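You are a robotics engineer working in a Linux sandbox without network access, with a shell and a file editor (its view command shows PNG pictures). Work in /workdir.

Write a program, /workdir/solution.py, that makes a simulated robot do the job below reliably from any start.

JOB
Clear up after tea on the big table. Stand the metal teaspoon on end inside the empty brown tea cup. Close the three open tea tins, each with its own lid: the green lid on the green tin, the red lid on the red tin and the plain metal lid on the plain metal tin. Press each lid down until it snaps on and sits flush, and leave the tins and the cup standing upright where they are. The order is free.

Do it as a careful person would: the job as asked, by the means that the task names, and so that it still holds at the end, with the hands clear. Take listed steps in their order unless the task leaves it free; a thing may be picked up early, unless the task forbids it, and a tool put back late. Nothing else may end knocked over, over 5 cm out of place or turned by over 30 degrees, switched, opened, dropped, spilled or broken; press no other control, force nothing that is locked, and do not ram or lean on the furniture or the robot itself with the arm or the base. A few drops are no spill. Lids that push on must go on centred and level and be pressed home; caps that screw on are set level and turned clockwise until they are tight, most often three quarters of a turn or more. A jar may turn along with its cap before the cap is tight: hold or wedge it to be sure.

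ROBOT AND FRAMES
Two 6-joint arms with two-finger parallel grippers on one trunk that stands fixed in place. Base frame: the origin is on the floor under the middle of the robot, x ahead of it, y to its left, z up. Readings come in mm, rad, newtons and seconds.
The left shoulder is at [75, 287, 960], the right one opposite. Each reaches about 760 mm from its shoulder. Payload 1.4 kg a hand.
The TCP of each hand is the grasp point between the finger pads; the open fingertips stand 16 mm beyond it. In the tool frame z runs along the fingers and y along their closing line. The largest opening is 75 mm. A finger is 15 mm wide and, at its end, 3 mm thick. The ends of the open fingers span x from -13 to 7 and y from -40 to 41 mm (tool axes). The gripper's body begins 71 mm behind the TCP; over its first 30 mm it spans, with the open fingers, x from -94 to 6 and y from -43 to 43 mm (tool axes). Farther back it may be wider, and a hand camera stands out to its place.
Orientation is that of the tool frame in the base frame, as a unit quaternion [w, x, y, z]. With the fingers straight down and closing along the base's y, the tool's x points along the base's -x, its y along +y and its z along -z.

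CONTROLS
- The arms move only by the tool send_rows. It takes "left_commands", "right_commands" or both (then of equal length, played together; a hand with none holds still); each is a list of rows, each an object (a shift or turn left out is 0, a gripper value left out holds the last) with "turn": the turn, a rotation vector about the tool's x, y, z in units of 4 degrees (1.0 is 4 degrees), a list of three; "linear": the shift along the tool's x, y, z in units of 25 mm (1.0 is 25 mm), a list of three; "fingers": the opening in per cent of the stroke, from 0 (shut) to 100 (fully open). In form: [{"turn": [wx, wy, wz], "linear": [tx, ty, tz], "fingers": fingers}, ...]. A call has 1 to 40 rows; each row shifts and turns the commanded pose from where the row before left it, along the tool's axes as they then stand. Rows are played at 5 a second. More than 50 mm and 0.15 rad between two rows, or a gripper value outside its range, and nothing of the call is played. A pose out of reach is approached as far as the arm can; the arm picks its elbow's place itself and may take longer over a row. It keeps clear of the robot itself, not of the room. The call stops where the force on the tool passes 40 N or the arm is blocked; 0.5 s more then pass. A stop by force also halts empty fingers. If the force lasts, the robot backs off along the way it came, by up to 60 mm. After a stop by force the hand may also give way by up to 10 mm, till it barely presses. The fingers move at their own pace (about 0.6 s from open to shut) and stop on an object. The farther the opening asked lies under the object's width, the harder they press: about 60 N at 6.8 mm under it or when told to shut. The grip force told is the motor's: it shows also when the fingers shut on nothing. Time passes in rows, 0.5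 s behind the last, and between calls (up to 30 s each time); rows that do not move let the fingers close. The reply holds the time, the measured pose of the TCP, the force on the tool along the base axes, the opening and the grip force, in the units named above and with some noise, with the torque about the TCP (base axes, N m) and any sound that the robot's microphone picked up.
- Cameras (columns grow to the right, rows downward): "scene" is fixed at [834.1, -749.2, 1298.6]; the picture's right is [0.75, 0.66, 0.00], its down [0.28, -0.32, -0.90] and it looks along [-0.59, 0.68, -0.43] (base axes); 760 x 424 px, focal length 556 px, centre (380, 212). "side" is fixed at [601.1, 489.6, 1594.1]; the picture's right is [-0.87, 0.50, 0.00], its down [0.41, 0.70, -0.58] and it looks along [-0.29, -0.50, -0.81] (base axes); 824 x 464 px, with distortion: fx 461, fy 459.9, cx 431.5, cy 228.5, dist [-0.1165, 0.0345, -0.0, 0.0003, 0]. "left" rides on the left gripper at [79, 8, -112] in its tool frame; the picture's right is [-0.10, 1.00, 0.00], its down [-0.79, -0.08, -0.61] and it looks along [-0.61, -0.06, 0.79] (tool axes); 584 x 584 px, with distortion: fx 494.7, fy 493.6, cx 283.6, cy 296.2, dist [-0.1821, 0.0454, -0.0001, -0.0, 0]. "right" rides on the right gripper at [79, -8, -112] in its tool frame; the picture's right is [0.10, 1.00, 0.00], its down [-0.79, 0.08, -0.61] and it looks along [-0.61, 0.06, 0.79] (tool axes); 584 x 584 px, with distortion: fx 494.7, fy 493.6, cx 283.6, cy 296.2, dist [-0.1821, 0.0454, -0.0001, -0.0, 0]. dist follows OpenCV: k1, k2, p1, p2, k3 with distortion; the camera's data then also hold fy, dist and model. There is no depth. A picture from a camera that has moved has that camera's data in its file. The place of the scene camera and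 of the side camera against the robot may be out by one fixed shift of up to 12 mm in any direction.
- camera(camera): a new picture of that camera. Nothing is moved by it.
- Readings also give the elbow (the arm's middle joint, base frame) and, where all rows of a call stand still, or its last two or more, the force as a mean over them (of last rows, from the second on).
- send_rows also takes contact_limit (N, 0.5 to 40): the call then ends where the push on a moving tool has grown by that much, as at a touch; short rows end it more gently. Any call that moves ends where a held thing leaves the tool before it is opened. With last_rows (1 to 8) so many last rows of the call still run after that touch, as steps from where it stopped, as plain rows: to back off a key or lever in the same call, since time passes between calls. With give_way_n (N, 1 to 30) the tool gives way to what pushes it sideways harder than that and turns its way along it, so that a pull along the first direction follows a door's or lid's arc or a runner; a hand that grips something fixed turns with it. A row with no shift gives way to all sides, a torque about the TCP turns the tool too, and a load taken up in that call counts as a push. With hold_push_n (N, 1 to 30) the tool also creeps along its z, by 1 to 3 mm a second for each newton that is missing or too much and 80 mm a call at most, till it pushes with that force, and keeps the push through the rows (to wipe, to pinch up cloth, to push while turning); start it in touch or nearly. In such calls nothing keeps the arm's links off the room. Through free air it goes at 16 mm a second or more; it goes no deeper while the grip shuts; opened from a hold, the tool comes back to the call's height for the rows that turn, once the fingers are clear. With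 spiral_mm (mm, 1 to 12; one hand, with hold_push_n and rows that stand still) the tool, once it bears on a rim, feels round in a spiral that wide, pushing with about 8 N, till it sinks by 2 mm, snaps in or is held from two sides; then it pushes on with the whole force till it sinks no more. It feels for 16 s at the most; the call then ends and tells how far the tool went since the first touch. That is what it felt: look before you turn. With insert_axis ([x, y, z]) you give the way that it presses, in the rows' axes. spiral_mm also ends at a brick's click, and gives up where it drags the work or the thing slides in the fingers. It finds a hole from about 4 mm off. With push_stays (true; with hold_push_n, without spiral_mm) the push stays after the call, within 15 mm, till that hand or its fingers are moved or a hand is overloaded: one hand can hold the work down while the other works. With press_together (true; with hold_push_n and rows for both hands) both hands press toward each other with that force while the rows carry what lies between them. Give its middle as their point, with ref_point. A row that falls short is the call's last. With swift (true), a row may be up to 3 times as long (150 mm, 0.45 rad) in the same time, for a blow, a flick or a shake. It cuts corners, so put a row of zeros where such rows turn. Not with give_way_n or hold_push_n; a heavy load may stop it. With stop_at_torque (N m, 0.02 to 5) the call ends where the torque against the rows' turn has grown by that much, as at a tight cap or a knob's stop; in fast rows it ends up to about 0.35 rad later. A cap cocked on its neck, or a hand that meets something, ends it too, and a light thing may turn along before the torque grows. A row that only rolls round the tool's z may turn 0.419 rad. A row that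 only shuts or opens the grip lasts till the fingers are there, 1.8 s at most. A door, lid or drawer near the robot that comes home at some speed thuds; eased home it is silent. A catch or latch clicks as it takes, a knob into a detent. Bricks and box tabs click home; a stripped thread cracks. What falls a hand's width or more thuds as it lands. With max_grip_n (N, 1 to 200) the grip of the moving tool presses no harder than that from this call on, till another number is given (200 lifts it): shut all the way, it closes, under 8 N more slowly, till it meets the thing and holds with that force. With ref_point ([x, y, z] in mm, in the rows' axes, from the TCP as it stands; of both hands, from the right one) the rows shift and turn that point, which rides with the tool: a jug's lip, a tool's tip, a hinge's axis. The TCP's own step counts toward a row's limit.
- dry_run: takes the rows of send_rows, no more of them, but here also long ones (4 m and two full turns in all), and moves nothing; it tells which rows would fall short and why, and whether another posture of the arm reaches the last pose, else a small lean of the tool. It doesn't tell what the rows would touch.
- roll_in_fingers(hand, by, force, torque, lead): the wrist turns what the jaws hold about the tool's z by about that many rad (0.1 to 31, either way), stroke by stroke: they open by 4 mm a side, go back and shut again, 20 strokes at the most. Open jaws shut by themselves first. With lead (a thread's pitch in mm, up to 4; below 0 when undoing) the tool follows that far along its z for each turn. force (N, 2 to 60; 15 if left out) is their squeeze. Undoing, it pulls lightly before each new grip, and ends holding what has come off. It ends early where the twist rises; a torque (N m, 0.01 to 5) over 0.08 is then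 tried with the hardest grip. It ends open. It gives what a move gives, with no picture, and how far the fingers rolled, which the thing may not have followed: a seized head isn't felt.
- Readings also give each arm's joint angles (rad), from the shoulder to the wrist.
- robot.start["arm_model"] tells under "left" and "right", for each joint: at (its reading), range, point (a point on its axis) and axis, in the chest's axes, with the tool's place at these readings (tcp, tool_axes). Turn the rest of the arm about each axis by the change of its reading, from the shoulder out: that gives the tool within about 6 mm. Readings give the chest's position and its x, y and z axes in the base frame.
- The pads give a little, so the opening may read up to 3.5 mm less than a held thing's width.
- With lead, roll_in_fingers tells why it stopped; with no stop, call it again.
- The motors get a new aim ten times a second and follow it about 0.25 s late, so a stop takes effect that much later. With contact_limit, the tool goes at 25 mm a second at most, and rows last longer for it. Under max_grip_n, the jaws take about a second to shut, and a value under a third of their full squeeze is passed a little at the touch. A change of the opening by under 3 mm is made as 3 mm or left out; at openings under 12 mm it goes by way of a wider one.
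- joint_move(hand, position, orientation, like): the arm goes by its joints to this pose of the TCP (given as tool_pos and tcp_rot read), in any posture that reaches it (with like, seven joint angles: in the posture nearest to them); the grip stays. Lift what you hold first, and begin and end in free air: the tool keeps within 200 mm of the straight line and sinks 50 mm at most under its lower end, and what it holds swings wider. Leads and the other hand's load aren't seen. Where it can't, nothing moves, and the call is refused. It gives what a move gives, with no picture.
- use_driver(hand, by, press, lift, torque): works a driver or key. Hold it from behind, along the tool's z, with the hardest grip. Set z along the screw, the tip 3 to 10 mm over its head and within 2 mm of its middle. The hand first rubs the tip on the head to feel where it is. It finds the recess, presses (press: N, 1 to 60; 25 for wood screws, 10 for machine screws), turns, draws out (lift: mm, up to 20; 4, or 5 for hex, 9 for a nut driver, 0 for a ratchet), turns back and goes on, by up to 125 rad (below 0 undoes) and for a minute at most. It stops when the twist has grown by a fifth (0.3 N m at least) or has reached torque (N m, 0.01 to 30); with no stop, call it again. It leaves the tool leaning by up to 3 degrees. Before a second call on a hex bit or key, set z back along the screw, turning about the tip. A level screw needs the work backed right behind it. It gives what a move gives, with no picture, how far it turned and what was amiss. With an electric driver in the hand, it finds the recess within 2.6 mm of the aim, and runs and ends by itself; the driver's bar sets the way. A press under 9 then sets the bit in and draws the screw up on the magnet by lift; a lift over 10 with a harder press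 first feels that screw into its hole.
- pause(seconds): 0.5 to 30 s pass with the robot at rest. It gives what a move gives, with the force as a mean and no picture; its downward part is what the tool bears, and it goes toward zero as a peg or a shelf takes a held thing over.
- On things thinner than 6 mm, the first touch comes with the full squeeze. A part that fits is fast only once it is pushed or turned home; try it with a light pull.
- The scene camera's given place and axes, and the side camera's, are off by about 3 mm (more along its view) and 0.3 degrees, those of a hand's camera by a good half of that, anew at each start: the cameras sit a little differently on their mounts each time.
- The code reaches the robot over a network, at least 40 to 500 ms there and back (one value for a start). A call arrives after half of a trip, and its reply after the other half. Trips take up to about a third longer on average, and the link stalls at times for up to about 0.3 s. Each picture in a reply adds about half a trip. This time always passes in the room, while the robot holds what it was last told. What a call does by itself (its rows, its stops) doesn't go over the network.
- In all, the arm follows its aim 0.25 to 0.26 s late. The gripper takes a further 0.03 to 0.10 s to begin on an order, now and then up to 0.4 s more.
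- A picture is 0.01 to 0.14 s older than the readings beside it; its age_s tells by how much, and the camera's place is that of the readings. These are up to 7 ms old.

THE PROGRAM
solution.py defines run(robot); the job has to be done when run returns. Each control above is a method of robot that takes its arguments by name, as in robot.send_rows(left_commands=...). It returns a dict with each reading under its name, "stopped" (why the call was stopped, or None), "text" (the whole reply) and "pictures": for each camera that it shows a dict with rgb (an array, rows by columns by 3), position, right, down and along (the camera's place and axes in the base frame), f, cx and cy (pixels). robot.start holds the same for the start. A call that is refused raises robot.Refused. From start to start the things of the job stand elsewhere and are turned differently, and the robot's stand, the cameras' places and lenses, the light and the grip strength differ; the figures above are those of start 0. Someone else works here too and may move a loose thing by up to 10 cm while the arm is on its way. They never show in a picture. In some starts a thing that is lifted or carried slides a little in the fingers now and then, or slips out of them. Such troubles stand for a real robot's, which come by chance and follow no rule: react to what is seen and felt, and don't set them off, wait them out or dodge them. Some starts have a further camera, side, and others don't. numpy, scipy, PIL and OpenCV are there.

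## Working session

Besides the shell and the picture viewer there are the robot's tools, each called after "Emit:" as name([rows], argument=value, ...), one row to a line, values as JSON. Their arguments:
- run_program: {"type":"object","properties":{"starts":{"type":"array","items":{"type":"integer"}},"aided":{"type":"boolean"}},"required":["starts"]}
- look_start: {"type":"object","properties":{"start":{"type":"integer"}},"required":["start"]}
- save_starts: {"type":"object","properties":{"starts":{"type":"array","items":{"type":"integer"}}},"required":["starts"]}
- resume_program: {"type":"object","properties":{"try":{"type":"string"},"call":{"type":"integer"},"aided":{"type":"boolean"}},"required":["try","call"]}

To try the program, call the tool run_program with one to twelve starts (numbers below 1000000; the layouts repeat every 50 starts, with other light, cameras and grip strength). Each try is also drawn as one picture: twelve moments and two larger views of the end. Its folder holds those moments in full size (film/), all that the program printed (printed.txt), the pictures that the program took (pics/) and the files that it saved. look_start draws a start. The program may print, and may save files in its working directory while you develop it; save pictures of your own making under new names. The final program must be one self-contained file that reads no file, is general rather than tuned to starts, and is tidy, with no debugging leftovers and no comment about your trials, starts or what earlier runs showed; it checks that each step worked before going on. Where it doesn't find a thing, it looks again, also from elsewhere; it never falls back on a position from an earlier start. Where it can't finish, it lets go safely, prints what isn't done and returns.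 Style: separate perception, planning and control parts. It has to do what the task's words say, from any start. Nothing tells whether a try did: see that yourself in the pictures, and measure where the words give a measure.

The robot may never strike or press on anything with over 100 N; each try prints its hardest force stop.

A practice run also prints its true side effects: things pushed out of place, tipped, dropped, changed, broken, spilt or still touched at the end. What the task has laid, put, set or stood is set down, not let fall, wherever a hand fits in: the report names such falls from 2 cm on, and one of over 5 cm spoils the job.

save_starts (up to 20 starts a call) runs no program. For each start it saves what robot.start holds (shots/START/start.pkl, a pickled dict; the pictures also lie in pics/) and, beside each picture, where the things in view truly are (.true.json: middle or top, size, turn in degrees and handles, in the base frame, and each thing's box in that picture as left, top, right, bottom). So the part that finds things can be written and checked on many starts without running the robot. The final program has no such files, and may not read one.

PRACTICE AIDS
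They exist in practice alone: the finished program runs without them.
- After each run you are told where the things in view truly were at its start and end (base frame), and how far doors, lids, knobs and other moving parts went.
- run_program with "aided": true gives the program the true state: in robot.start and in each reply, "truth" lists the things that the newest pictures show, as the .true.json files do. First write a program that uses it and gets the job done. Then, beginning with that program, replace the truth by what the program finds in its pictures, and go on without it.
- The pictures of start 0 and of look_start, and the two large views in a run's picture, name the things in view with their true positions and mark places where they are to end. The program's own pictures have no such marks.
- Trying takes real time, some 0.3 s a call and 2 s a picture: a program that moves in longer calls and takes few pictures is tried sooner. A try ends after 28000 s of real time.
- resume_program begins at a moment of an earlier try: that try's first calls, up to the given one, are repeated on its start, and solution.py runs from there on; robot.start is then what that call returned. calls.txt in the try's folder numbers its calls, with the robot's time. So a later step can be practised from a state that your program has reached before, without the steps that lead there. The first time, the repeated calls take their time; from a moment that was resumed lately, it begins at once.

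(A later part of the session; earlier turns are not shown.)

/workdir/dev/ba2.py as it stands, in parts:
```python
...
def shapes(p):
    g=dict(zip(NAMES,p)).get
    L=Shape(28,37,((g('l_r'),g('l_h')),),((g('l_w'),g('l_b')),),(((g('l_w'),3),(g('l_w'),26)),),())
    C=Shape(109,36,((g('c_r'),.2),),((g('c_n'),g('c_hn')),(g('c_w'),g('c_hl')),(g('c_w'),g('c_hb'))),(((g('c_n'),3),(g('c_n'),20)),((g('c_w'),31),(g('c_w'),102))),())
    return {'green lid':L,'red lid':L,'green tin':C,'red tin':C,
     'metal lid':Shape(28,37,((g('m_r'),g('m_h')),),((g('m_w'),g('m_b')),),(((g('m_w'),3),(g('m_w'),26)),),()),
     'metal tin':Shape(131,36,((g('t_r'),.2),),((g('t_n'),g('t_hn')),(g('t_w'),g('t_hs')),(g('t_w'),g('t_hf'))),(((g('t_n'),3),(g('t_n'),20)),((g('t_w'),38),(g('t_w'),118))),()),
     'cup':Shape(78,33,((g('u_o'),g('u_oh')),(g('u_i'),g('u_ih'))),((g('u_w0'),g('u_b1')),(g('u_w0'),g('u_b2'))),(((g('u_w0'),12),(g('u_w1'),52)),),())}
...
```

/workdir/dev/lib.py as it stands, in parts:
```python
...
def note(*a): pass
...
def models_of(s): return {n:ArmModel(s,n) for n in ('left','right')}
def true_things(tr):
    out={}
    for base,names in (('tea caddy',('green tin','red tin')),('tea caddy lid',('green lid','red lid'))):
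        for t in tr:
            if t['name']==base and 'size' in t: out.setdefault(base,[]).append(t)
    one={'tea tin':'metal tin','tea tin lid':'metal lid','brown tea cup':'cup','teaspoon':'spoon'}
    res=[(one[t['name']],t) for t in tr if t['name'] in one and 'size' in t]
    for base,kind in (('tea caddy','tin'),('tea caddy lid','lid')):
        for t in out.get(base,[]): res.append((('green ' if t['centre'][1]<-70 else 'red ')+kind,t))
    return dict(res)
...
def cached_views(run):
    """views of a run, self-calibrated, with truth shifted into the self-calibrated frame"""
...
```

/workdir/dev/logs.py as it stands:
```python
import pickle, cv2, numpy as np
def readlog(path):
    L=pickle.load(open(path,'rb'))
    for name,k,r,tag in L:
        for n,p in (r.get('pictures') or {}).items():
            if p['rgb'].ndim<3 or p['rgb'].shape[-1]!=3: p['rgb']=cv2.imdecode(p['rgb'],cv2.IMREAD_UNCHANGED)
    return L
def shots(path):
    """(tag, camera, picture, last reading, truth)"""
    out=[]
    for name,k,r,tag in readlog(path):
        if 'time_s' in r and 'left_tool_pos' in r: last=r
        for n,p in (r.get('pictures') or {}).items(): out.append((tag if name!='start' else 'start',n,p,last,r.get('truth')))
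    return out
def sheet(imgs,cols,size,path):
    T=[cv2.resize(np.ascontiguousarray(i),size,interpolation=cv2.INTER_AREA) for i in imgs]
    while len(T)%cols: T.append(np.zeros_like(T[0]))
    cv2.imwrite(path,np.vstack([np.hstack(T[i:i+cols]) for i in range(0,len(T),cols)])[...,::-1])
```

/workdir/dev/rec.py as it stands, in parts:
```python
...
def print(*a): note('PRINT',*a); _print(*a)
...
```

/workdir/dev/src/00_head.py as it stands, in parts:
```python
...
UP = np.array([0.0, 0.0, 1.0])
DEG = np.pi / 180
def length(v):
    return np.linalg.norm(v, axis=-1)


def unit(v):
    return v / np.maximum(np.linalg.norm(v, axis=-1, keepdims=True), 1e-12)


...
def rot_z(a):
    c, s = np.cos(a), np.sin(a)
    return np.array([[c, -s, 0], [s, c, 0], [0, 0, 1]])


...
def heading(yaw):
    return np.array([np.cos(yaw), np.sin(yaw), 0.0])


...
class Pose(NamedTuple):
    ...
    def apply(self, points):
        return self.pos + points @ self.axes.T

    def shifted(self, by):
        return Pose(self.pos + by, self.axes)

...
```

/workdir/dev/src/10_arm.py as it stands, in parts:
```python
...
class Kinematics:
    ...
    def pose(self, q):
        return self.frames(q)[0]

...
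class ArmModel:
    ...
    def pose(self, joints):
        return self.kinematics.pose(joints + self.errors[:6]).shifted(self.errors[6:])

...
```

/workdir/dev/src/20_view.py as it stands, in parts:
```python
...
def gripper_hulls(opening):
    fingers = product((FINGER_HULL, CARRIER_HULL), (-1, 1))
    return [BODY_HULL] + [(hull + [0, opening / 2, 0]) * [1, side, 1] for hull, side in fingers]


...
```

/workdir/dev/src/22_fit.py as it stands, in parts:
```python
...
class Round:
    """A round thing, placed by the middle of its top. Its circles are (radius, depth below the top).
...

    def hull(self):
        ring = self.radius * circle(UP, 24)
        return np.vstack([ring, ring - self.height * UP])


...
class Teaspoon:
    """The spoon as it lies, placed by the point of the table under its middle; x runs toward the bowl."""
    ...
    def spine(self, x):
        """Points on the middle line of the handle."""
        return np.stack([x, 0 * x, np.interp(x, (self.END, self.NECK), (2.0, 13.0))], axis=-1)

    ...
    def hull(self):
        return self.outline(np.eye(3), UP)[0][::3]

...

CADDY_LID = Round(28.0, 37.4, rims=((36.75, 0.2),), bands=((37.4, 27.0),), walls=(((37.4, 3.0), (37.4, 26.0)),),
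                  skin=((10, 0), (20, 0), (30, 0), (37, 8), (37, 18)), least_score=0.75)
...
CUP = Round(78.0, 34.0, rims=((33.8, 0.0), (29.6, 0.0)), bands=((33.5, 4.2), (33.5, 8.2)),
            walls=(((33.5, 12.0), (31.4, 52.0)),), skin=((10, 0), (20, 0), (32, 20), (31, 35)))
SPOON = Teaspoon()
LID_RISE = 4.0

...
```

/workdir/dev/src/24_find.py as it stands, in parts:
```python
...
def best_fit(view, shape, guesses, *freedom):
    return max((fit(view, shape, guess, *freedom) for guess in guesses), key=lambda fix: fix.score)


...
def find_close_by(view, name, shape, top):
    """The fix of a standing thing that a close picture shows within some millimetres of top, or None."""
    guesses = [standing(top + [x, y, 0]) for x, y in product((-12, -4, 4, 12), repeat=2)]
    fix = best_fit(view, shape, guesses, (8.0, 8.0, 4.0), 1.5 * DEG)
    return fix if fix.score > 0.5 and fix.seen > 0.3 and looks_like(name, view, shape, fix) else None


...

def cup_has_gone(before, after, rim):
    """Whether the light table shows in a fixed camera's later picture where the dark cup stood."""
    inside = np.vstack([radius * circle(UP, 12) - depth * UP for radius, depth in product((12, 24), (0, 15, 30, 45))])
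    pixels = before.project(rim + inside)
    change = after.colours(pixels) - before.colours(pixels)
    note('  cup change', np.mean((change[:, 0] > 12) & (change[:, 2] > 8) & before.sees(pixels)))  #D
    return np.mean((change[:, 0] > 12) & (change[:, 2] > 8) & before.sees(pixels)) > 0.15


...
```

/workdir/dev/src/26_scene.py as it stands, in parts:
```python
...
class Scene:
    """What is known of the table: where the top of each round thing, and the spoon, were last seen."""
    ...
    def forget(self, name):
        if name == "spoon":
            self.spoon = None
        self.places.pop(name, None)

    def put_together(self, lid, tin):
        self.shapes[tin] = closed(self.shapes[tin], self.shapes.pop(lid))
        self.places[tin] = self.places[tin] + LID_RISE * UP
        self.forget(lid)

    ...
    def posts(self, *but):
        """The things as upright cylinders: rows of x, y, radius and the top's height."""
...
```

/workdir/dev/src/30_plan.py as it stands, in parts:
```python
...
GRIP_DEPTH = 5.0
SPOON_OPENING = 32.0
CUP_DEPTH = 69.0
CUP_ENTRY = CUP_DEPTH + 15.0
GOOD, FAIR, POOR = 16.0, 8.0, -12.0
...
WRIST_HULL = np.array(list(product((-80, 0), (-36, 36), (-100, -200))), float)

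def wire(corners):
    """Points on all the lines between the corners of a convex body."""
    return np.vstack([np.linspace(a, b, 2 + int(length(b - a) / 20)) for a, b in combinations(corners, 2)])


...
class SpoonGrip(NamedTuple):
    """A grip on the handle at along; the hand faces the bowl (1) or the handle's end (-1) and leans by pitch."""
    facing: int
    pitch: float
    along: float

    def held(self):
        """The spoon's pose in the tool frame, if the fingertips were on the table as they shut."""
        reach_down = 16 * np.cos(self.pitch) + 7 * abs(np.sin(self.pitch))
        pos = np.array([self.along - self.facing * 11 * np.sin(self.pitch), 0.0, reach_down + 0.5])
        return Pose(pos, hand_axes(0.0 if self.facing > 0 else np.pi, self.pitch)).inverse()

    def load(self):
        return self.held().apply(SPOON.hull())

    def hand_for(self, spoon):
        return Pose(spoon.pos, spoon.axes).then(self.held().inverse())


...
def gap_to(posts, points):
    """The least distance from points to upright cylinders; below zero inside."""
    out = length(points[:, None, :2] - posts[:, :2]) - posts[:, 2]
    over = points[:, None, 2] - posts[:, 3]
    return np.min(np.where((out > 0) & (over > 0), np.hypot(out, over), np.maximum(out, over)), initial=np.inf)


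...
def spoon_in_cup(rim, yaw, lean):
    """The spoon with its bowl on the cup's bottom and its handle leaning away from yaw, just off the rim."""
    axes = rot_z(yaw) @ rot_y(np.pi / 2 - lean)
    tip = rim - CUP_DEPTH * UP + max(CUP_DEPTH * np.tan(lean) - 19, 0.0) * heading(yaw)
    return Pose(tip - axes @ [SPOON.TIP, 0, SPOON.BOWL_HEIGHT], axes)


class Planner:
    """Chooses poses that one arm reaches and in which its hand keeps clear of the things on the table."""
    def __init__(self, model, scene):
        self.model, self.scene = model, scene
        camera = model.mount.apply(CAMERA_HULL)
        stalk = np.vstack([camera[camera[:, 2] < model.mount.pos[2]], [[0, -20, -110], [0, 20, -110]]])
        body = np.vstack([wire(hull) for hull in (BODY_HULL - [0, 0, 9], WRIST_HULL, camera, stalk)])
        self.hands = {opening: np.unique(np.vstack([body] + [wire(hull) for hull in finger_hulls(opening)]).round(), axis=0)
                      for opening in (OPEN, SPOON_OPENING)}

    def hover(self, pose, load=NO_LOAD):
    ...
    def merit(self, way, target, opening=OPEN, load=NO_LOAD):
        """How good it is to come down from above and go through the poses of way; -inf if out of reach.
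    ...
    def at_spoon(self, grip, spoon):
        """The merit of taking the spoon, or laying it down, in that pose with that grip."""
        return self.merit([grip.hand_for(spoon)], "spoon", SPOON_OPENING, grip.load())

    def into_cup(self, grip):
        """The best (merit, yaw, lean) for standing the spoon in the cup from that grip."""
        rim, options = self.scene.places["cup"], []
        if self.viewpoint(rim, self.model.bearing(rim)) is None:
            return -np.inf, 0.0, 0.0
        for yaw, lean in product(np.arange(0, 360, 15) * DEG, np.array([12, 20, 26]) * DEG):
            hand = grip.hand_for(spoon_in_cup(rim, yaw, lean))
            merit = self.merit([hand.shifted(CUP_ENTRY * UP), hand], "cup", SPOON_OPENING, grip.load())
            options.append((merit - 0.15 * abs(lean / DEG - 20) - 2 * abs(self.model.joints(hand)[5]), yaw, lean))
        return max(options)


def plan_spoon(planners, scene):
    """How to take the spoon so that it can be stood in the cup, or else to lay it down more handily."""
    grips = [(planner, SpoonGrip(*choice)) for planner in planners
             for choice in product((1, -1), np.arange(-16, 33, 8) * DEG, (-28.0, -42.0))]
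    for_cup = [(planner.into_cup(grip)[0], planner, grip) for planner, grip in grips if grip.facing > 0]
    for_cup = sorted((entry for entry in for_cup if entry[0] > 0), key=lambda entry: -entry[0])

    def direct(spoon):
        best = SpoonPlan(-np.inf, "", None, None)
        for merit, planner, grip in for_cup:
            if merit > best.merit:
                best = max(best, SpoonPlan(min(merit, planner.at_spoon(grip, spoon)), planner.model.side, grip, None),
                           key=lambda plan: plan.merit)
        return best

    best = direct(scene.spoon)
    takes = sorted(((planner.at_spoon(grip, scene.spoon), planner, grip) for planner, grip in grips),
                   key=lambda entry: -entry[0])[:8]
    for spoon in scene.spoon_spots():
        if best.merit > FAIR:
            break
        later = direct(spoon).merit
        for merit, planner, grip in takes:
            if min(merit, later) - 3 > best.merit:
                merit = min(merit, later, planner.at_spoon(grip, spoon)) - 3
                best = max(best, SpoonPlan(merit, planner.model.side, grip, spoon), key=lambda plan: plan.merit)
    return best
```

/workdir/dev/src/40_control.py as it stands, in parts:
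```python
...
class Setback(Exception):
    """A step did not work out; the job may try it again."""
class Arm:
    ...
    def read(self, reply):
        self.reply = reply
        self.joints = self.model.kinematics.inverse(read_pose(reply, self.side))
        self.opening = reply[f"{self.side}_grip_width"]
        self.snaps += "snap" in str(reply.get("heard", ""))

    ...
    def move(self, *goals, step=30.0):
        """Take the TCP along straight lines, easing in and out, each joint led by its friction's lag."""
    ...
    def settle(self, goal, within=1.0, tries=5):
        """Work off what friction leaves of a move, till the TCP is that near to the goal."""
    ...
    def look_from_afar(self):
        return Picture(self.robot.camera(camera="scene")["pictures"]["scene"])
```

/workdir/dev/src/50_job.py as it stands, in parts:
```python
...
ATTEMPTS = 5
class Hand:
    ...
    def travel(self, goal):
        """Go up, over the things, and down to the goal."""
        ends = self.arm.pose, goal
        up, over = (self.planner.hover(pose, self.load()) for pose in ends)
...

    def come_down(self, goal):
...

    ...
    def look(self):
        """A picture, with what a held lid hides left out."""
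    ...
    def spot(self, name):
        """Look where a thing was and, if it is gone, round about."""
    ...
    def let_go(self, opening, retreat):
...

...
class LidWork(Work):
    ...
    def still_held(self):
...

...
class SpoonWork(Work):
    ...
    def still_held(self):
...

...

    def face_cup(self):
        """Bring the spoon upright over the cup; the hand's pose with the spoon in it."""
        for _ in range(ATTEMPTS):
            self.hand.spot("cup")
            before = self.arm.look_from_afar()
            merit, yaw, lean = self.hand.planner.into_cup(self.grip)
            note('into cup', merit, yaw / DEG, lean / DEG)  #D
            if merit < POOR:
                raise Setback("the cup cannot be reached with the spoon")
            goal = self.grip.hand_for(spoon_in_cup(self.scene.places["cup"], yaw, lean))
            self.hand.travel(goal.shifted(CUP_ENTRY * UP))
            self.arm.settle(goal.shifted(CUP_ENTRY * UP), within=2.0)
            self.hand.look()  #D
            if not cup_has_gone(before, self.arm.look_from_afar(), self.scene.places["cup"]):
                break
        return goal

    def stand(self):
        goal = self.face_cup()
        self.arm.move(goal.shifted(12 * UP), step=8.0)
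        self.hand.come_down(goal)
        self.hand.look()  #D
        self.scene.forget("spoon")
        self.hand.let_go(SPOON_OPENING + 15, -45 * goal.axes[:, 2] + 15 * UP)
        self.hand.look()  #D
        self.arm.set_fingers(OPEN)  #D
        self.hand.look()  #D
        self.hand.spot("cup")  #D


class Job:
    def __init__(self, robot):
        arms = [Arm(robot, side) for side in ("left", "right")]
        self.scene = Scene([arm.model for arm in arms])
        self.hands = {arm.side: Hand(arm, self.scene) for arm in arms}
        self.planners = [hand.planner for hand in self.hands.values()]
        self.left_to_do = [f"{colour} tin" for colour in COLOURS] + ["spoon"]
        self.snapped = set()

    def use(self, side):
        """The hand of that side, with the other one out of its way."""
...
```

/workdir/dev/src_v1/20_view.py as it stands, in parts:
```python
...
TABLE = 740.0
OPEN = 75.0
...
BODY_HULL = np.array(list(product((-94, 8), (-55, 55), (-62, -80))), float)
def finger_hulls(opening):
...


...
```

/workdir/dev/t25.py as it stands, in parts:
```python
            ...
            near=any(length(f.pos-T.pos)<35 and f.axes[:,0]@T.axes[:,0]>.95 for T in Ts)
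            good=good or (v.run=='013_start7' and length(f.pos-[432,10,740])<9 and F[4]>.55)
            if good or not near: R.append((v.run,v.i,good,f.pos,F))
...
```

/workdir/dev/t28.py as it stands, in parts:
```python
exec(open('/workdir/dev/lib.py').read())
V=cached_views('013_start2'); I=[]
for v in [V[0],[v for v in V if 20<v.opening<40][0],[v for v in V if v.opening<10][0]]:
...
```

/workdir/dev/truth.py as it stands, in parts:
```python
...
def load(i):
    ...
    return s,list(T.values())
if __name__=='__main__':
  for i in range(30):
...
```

View /tmp/s1.png

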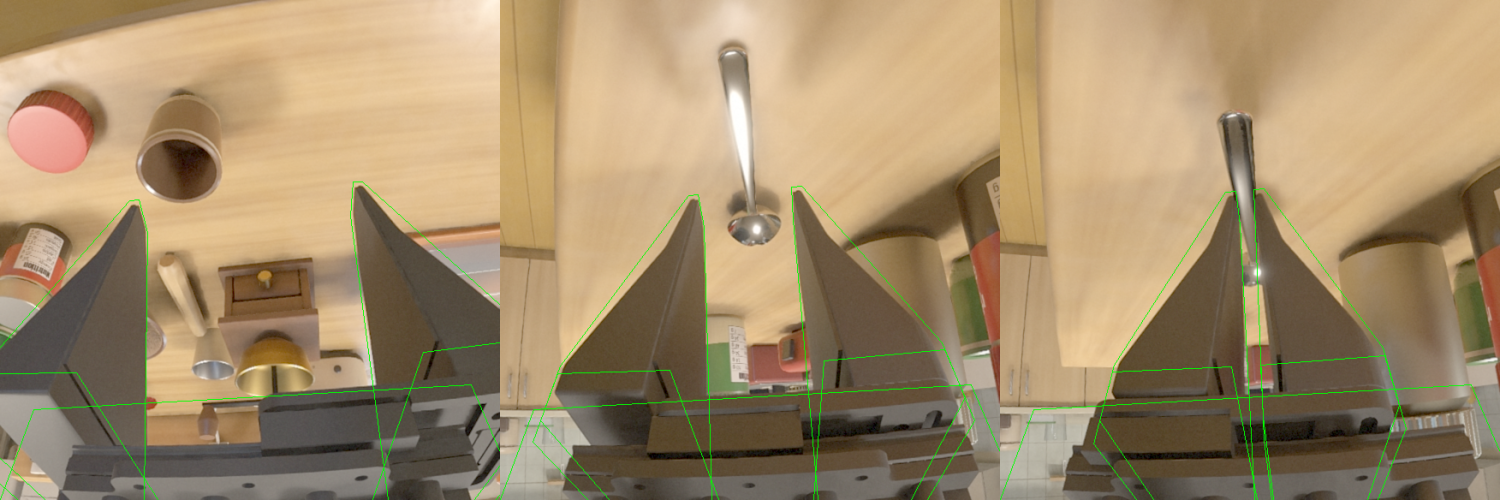

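```bash
cd /workdir && python - <<'E'
p='dev/src/30_plan.py'; s=open(p).read()
s=s.replace('''SPOON_OPENING = 32.0
''','''HANDLE_OPENING, BOWL_OPENING = 28.0, 50.0
''')
s=s.replace('''    """A grip on the handle at along; the hand faces the bowl (1) or the handle's end (-1) and leans by pitch."""
    facing: int
    pitch: float
    along: float
''','''    """A grip on the spoon at along; the hand faces the bowl (1) or the handle's end (-1) and leans by pitch."""
    facing: int
    pitch: float
    along: float

    @property
    def opening(self):
        return HANDLE_OPENING if self.along < SPOON.NECK else BOWL_OPENING

    @property
    def suits_cup(self):
        return self.facing > 0 and SPOON.TIP - self.along > CUP_DEPTH + 25
''')
s=s.replace('''        body = np.vstack([wire(hull) for hull in (BODY_HULL - [0, 0, 9], WRIST_HULL, camera, stalk)])
        self.hands = {opening: np.unique(np.vstack([body] + [wire(hull) for hull in finger_hulls(opening)]).round(), axis=0)
                      for opening in (OPEN, SPOON_OPENING)}
''','''        self.hands = {opening: wire([WRIST_HULL, camera, stalk] + gripper_hulls(opening))
                      for opening in (OPEN, HANDLE_OPENING, BOWL_OPENING)}
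''')
s=s.replace('''def wire(corners):
    """Points on all the lines between the corners of a convex body."""
    return np.vstack([np.linspace(a, b, 2 + int(length(b - a) / 20)) for a, b in combinations(corners, 2)])
''','''def wire(hulls):
    """Points on all the lines between the corners of each of some convex bodies."""
    lines = [np.linspace(a, b, 2 + int(length(b - a) / 20)) for hull in hulls for a, b in combinations(hull, 2)]
    return np.unique(np.vstack(lines).round(), axis=0)
''')
s=s.replace('"spoon", SPOON_OPENING, grip.load())','"spoon", grip.opening, grip.load())').replace('"cup", SPOON_OPENING, grip.load())','"cup", grip.opening, grip.load())')
s=s.replace('''             for choice in product((1, -1), np.arange(-16, 33, 8) * DEG, (-28.0, -42.0))]
    for_cup = [(planner.into_cup(grip)[0], planner, grip) for planner, grip in grips if grip.facing > 0]''','''             for choice in product((1, -1), np.arange(-16, 33, 8) * DEG, (-28.0, -42.0, -56.0, -10.0, 8.0, SPOON.BOWL))]
    for_cup = [(planner.into_cup(grip)[0], planner, grip) for planner, grip in grips if grip.suits_cup]''')
open(p,'w').write(s)
p='dev/src/50_job.py'; s=open(p).read()
s=s.replace('SPOON_OPENING','self.grip.opening')
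open(p,'w').write(s)
E
cat > dev/t29.py <<'E'
exec(open('/workdir/dev/lib.py').read())
from truth import load
rng=np.random.default_rng(1)
class FS:
    def __init__(s,p): s.p=p
    def measure(s): return s.p,np.zeros(3)
def layout(i):
    s,T=load(i); M=models_of(s); sc=Scene(list(M.values()))
    def th(n): return sorted([t for t in T if t['name']==n and 'size' in t],key=lambda t:t['centre'][1])
    D={'green lid':th('tea caddy lid')[0],'red lid':th('tea caddy lid')[1],'green tin':th('tea caddy')[0],'red tin':th('tea caddy')[1],'metal lid':th('tea tin lid')[0],'metal tin':th('tea tin')[0],'cup':th('brown tea cup')[0]}; sp=th('teaspoon')[0]
    for n,t in D.items(): sc.places[n]=np.r_[t['centre'][:2],TABLE+sc.shapes[n].height]
    sc.sightings=[FS(p) for p in sc.places.values()]
    sc.spoon=Pose(np.r_[sp['centre'][:2],TABLE],rot_z(sp['yaw']*DEG))
    return sc,[Planner(M[n],sc) for n in M]
def shift():
    return rng.uniform(55,100)*heading(rng.uniform(0,2*np.pi))
def desc(p,sc): return f"{p.merit:.0f}{p.side[:1]}"+(f"({p.grip.facing},{p.grip.pitch/DEG:.0f},{p.grip.along:.0f})" if p.grip else '')+('L' if p.lay_at else '')
if __name__=='__main__':
  for i in range(int(sys.argv[1]),30,2):
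    sc,P=layout(i)
    for c in ('green','red','metal'): sc.put_together(c+' lid',c+' tin')
    s0=sc.spoon; t0=time.time(); o=[desc(plan_spoon(P,sc),sc)]; t1=time.time()-t0
    while len(o)<5:
        sc.spoon=s0.shifted(shift() if (i,len(o))!=(11,1) else np.array([68,-3,0.]))
        pts=sc.spoon.apply(SPOON.hull())
        if gap_to(sc.posts('spoon'),pts)<8 or pts[:,0].min()<270: continue
        p=plan_spoon(P,sc); o.append(desc(p,sc)+(f' @{sc.spoon.pos[:2].round()}' if p.merit<3 else ''))
    print(i,' | '.join(o),f'{t1:.0f}s',flush=True)
E
(python dev/t29.py 0 > /tmp/a0 & python dev/t29.py 1 > /tmp/a1; wait); sort -n /tmp/a0 /tmp/a1
```

```text
0 12r(1,0,-42)L | 12l(-1,-16,48)L | 11l(-1,-16,48)L | 12l(-1,0,-10)L | 9r(1,-16,8)L 2s
1 12l(-1,-16,48)L | 8r(-1,24,48)L | 12l(-1,-16,48)L | 12l(-1,-16,48)L | 12l(-1,-16,8)L 2s
2 16l(1,24,-28) | 16l(1,24,-28) | 16l(1,24,-28) | 16l(1,24,-28) | 16l(1,24,-28) 2s
3 13r(-1,32,8)L | 2l(-1,32,-10)L @[505. -40.] | 0l(-1,32,8)L @[490. -43.] | -7l(-1,32,48)L @[487.  21.] | -28l(-1,32,8)L @[501. -72.] 2s
4 11l(1,32,-56) | 14l(1,8,-56) | -13l(1,32,-56) @[547. -61.] | 11l(1,16,-42) | 15l(1,8,-56) 2s
5 15l(1,32,-28) | -0r(-1,32,-28)L @[391.  -3.] | 6r(-1,32,48)L | 15l(1,32,-28) | 12l(1,8,-42) 2s
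6 15l(1,16,-42) | 15l(1,16,-42) | 15l(1,16,-42) | 15l(1,16,-42) | 15l(1,16,-42) 2s
7 11l(-1,-8,8)L | 13l(-1,-16,48)L | 13l(-1,-8,48)L | 13l(-1,-16,48)L | 11r(-1,16,48)L 2s
8 12l(1,-16,48)L | 12l(-1,-16,48)L | 12l(-1,-16,48)L | 12l(-1,-16,48)L | 10l(1,0,-56) 2s
9 16l(1,32,-28) | 15l(1,32,-56) | 12l(1,32,-56) | 3l(1,32,-56) @[385.  66.] | 9l(1,24,-56) 2s
10 12l(1,-16,-28)L | 10l(1,0,-42) | 15l(1,8,-56) | 11l(1,8,-42) | 10l(1,0,-42) 2s
11 12r(-1,8,48)L | -4l(-1,32,48)L @[536. -33.] | -7r(-1,32,48)L @[553.   5.] | 10l(-1,-16,48)L | -2r(-1,24,8)L @[541. -27.] 2s
12 12l(-1,-16,48)L | 8l(-1,8,48)L | 11l(-1,16,-28)L | 11l(-1,16,48)L | 12l(-1,-16,48)L 2s
13 15l(1,16,-42) | 15l(1,16,-42) | 15l(1,16,-42) | 15l(1,16,-42) | 12l(1,24,-42) 2s
14 15l(1,24,-28) | 14l(1,8,-42) | 15l(1,24,-28) | 10l(1,24,-42) | 15l(1,24,-28) 2s
15 15l(1,8,-56) | 15l(1,8,-56) | 15l(1,16,-56) | 15l(1,8,-56) | 15l(1,8,-56) 2s
16 12l(-1,8,8)L | 12r(-1,24,48)L | 8l(-1,16,48)L | 12r(-1,16,48)L | 12l(-1,-8,-28)L 3s
17 13l(-1,-8,48)L | 13l(-1,-16,-10)L | 12l(-1,-8,-10)L | 13r(1,-16,8)L | 8l(-1,24,-56)L 2s
18 15l(1,32,-28) | 15l(1,32,-28) | 15l(1,24,-28) | 15l(1,32,-28) | 15l(1,32,-28) 2s
19 11l(-1,16,-56)L | 10l(-1,0,-56)L | 9l(-1,0,-28)L | 10l(1,-16,48)L | 12r(1,-16,-42)L 4s
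20 15l(1,16,-42) | 15l(1,24,-28) | 15l(1,24,-28) | 8l(-1,-16,-56)L | 10r(1,-8,48)L 2s
21 12l(1,-16,-28)L | 9l(1,0,-42) | 12l(1,-16,-42)L | 9l(1,0,-56) | 15l(1,24,-28) 2s
22 6l(-1,24,8)L | 10l(-1,8,-56)L | -4r(1,8,48)L @[380.  81.] | 8r(1,-16,48)L | 12l(-1,-8,-10)L 9s
23 10l(-1,-8,48)L | 10r(1,-16,48)L | 10l(-1,0,48)L | 10l(-1,-16,8)L | 10l(-1,-16,-10)L 2s
24 15l(1,8,-56) | 14l(1,24,-28) | 9l(1,32,-56) | 15l(1,8,-56) | 15l(1,8,-56) 2s
25 10l(-1,32,-10)L | 12l(-1,-16,-56)L | 12l(-1,-16,-28)L | 11l(-1,-16,-10)L | 12l(-1,-8,8)L 2s
26 15l(1,8,-56) | 14l(1,8,-42) | 14l(1,8,-42) | 15l(1,8,-56) | 15l(1,8,-56) 2s
27 15l(1,8,-56) | 15l(1,8,-56) | 15l(1,8,-56) | 15l(1,8,-56) | 15l(1,8,-56) 2s
28 12l(-1,-16,48)L | 10l(-1,-16,48)L | 9l(-1,16,8)L | 10l(-1,-16,48)L | 13r(-1,-8,48)L 2s
29 11l(-1,32,-10)L | 13l(-1,-16,48)L | 12l(-1,-16,48)L | 13l(-1,-16,48)L | 10l(1,0,-42) 3s
```

```bash
cd /workdir && python - <<'E'
p='dev/src/30_plan.py'; s=open(p).read()
s=s.replace('''    @property
    def suits_cup(self):''','''    @property
    def awkwardness(self):
        """The middle of the handle is the surest place to hold."""
        return np.interp(self.along, (-56, -42, -10, 8, SPOON.BOWL), (3, 0, 0, 2, 6))

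    @property
    def suits_cup(self):''')
s=s.replace('''        return self.merit([grip.hand_for(spoon)], "spoon", grip.opening, grip.load())''','''        return self.merit([grip.hand_for(spoon)], "spoon", grip.opening, grip.load()) - grip.awkwardness''')
open(p,'w').write(s)
E
cat > dev/t30.py <<'E'
exec(open('/workdir/dev/lib.py').read())
I=[]
for run in ('013_start2','013_start4','013_start5','013_start7'):
    V=cached_views(run)
    for v in V[-5:]:
        im=v.rgb.copy(); cv2.putText(im,f'{v.i} {v.opening:.0f}',(5,30),0,1,(255,255,0),2); I.append(im)
sheet(I,5,(300,300),'/tmp/s1.png')
E
python dev/t30.py
```

```text
(no output)
```

View /tmp/s1.png

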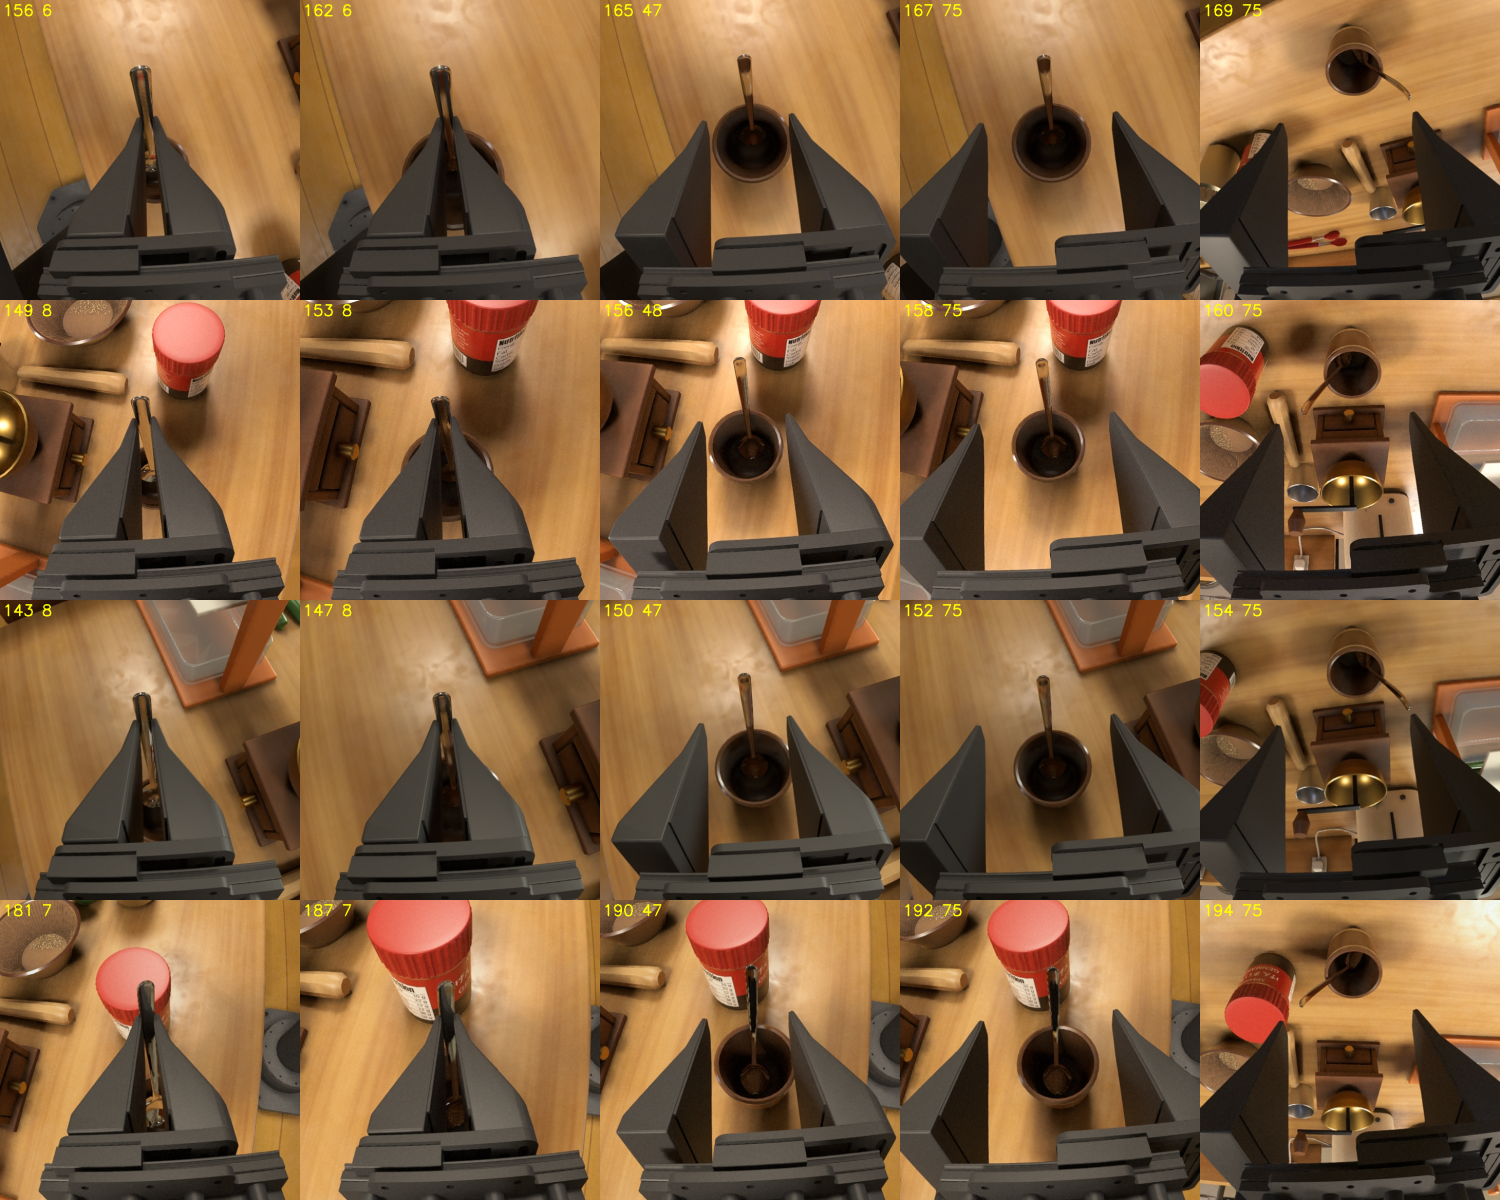

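```bash
cd /workdir && cat > dev/t31.py <<'E'
exec(open('/workdir/dev/lib.py').read())
class Handle(Teaspoon):
    def outline(self, axes, toward):
        x=np.linspace(self.END+3,self.END+55,18)
        half=np.outer(np.interp(x,(self.END,self.END+22,self.NECK),(4.3,4.3,2.0)),[0,1,0])
        lines=[line@axes.T for line in (self.spine(x)+half,self.spine(x)-half)]
        return np.vstack(lines), np.vstack([unit(np.gradient(line, axis=0)) for line in lines])
H=Handle()
import re
for run in ('013_start2','013_start4','013_start5','013_start6','013_start7'):
    V=cached_views(run); N=open(f'/workdir/runs/{run}/notes.txt').read()
    yaw=float(re.findall(r'into cup \S+ (\S+)',N)[-1])*DEG
    rim=np.array(re.findall(r'spot cup \[(.*?)\]',N)[-2].split(),float)
    for v in V[-3:]:
        f=find_close_by(v,'cup',CUP,rim); 
        if f is None: print('no cup'); continue
        o=[]
        for dy in range(0,360,20):
            g=best_fit(v,H,[spoon_in_cup(f.pos,yaw+(dy+d)*DEG,l*DEG) for d in(-5,5) for l in(22,32)],3.0,3*DEG,3*DEG,(8,5,3,3)); o.append(g.score)
        print(run[-7:],v.i,(f.pos-rim).round(),round(f.score,2),np.array(o))
E
python dev/t31.py
```

```text
_start2 165 [-0. -1.  5.] 0.8 [0.79 0.34 0.05 0.04 0.05 0.08 0.1  0.04 0.04 0.04 0.06 0.08 0.06 0.04 0.02 0.05 0.05 0.37]
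_start2 167 [-1. -2.  4.] 0.83 [0.78 0.36 0.05 0.03 0.03 0.04 0.05 0.04 0.04 0.03 0.05 0.05 0.04 0.04 0.03 0.05 0.06 0.34]
_start2 169 [-1. -1.  1.] 0.81 [0.76 0.76 0.19 0.21 0.37 0.42 0.16 0.22 0.16 0.11 0.07 0.07 0.08 0.04 0.04 0.06 0.05 0.41]
_start4 156 [ 4. -1.  3.] 0.75 [0.74 0.11 0.08 0.14 0.19 0.22 0.2  0.14 0.16 0.14 0.11 0.16 0.1  0.16 0.17 0.12 0.1  0.4 ]
_start4 158 [ 4. -1.  3.] 0.76 [0.73 0.12 0.08 0.09 0.09 0.12 0.14 0.1  0.13 0.1  0.13 0.12 0.08 0.1  0.22 0.13 0.1  0.46]
_start4 160 [ 2. -4.  2.] 0.82 [0.68 0.26 0.24 0.19 0.16 0.3  0.33 0.2  0.12 0.16 0.2  0.19 0.32 0.37 0.34 0.28 0.37 0.71]
_start5 150 [  0.   1. -11.] 0.67 [0.77 0.43 0.05 0.04 0.07 0.1  0.13 0.09 0.07 0.04 0.08 0.07 0.03 0.03 0.07 0.04 0.04 0.42]
_start5 152 [ 1. -2. -3.] 0.63 [0.78 0.42 0.05 0.03 0.04 0.05 0.08 0.06 0.09 0.04 0.06 0.07 0.04 0.09 0.11 0.05 0.05 0.41]
_start5 154 [ 0. -2.  2.] 0.77 [0.75 0.78 0.12 0.2  0.21 0.36 0.55 0.23 0.19 0.1  0.17 0.2  0.17 0.21 0.15 0.33 0.35 0.41]
_start6 170 [-1. -3.  4.] 0.68 [0.74 0.53 0.17 0.16 0.11 0.08 0.16 0.13 0.07 0.05 0.06 0.09 0.05 0.01 0.02 0.04 0.03 0.07]
_start6 172 [-1. -4.  4.] 0.71 [0.74 0.55 0.2  0.17 0.07 0.06 0.08 0.08 0.08 0.06 0.07 0.13 0.04 0.07 0.05 0.04 0.04 0.06]
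_start6 174 [-2. -3.  2.] 0.76 [0.54 0.31 0.15 0.12 0.17 0.06 0.04 0.05 0.06 0.11 0.12 0.16 0.15 0.12 0.22 0.15 0.17 0.38]
_start7 190 [ 1. -1.  3.] 0.81 [0.62 0.35 0.17 0.08 0.11 0.23 0.18 0.16 0.15 0.19 0.17 0.18 0.15 0.03 0.08 0.08 0.13 0.63]
_start7 192 [ 0. -1.  6.] 0.74 [0.58 0.3  0.2  0.08 0.11 0.09 0.12 0.11 0.26 0.19 0.13 0.12 0.13 0.1  0.11 0.08 0.12 0.58]
_start7 194 [ 0. -2.  2.] 0.79 [0.72 0.09 0.08 0.08 0.06 0.07 0.08 0.09 0.11 0.14 0.19 0.19 0.29 0.4  0.24 0.31 0.44 0.76]
```

```bash
cd /workdir && python - <<'E'
p='dev/src/22_fit.py'; s=open(p).read()
a=s.index('    def outline(self, axes, toward):\n        x = np.linspace(self.END + 4'); b=s.index('    def hull(self):\n        return self.outline(np.eye(3)')
s=s[:a]+'''    def lines(self, up_to=NECK):
        """The two sides of the handle, its end, and the bowl's rim."""
        x = np.linspace(self.END + 4, up_to, 24)
        half = np.outer(np.interp(x, (self.END, self.END + 22, self.NECK), (4.3, 4.3, 2.0)), [0, 1, 0])
        end = np.array([[self.END + 1, -1.5, 2.0], [self.END + 1, 1.5, 2.0]])
        angles = np.linspace(-2.7, 2.7, 30)
        bowl = np.stack([self.BOWL + (self.TIP - self.BOWL) * np.cos(angles),
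                         14 * np.sin(angles) * (1 - 0.12 * np.cos(angles)), self.BOWL_HEIGHT + 0 * angles], axis=1)
        return [self.spine(x) + half, self.spine(x) - half, end, bowl]

    def outline(self, axes, toward):
        lines = [line @ axes.T for line in self.lines()]
        return np.vstack(lines), np.vstack([unit(np.gradient(line, axis=0)) for line in lines])

'''+s[b:]
s=s.replace('''CADDY_LID = Round(''','''class Handle(Teaspoon):
    """The part of the spoon that sticks out of a cup."""

    def lines(self, up_to=Teaspoon.END + 55):
        return super().lines(up_to)[:3]


CADDY_LID = Round(''',1)
s=s.replace("SPOON = Teaspoon()\n","SPOON, HANDLE = Teaspoon(), Handle()\n")
open(p,'w').write(s)

p='dev/src/24_find.py'; s=open(p).read()
s=s.replace('''def cup_has_gone(''','''def handle_shows(view, spoons):
    """Whether the spoon's handle is seen in about one of these poses."""
    note('  handle', best_fit(view, HANDLE, spoons, 3.0, 3 * DEG, 3 * DEG, (8, 5, 3, 3)).score)  #D
    return best_fit(view, HANDLE, spoons, 3.0, 3 * DEG, 3 * DEG, (8, 5, 3, 3)).score > 0.52


def cup_has_gone(''')
open(p,'w').write(s)

p='dev/src/50_job.py'; s=open(p).read()
a=s.index('    def face_cup(self):'); b=s.index('class Job:')
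s=s[:a]+'''    def face_cup(self):
        """Bring the spoon upright over the cup; the pose that it is to have in it."""
        for _ in range(ATTEMPTS):
            self.hand.spot("cup")
            before = self.arm.look_from_afar()
            merit, yaw, lean = self.hand.planner.into_cup(self.grip)
            note('into cup', merit, yaw / DEG, lean / DEG)  #D
            if merit < POOR:
                raise Setback("the cup cannot be reached with the spoon")
            spoon = spoon_in_cup(self.scene.places["cup"], yaw, lean)
            entry = self.grip.hand_for(spoon).shifted(CUP_ENTRY * UP)
            self.hand.travel(entry)
            self.arm.settle(entry, within=2.0)
            self.hand.look()  #D
            if not cup_has_gone(before, self.arm.look_from_afar(), self.scene.places["cup"]):
                break
        return spoon

    def stand(self):
        goal = self.grip.hand_for(self.face_cup())
        self.arm.move(goal.shifted(12 * UP), step=8.0)
        self.hand.come_down(goal)
        self.hand.look()  #D
        note('in cup', self.arm.pose.pos - goal.pos, self.arm.opening)  #D
        if not self.still_held() or length(self.arm.pose.pos - goal.pos) > 15:
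            raise Setback("the spoon did not go into the cup")
        self.scene.forget("spoon")
        self.hand.let_go(self.grip.opening + 18, -45 * goal.axes[:, 2] + 15 * UP)
        if not self.stands_in_cup(self.hand.look()):
            self.hand.spot("cup")
            if not self.stands_in_cup(self.hand.look()):
                raise Setback("the spoon is not seen in the cup")

    def stands_in_cup(self, view):
        cup = find_close_by(view, "cup", CUP, self.scene.places["cup"])
        leans = product(np.arange(0, 360, 10) * DEG, (22 * DEG, 32 * DEG))
        return cup is not None and handle_shows(view, [spoon_in_cup(cup.pos, yaw, lean) for yaw, lean in leans])


'''+s[b:]
open(p,'w').write(s)
E
bash dev/build.sh
```

```text
1606 solution.py
```

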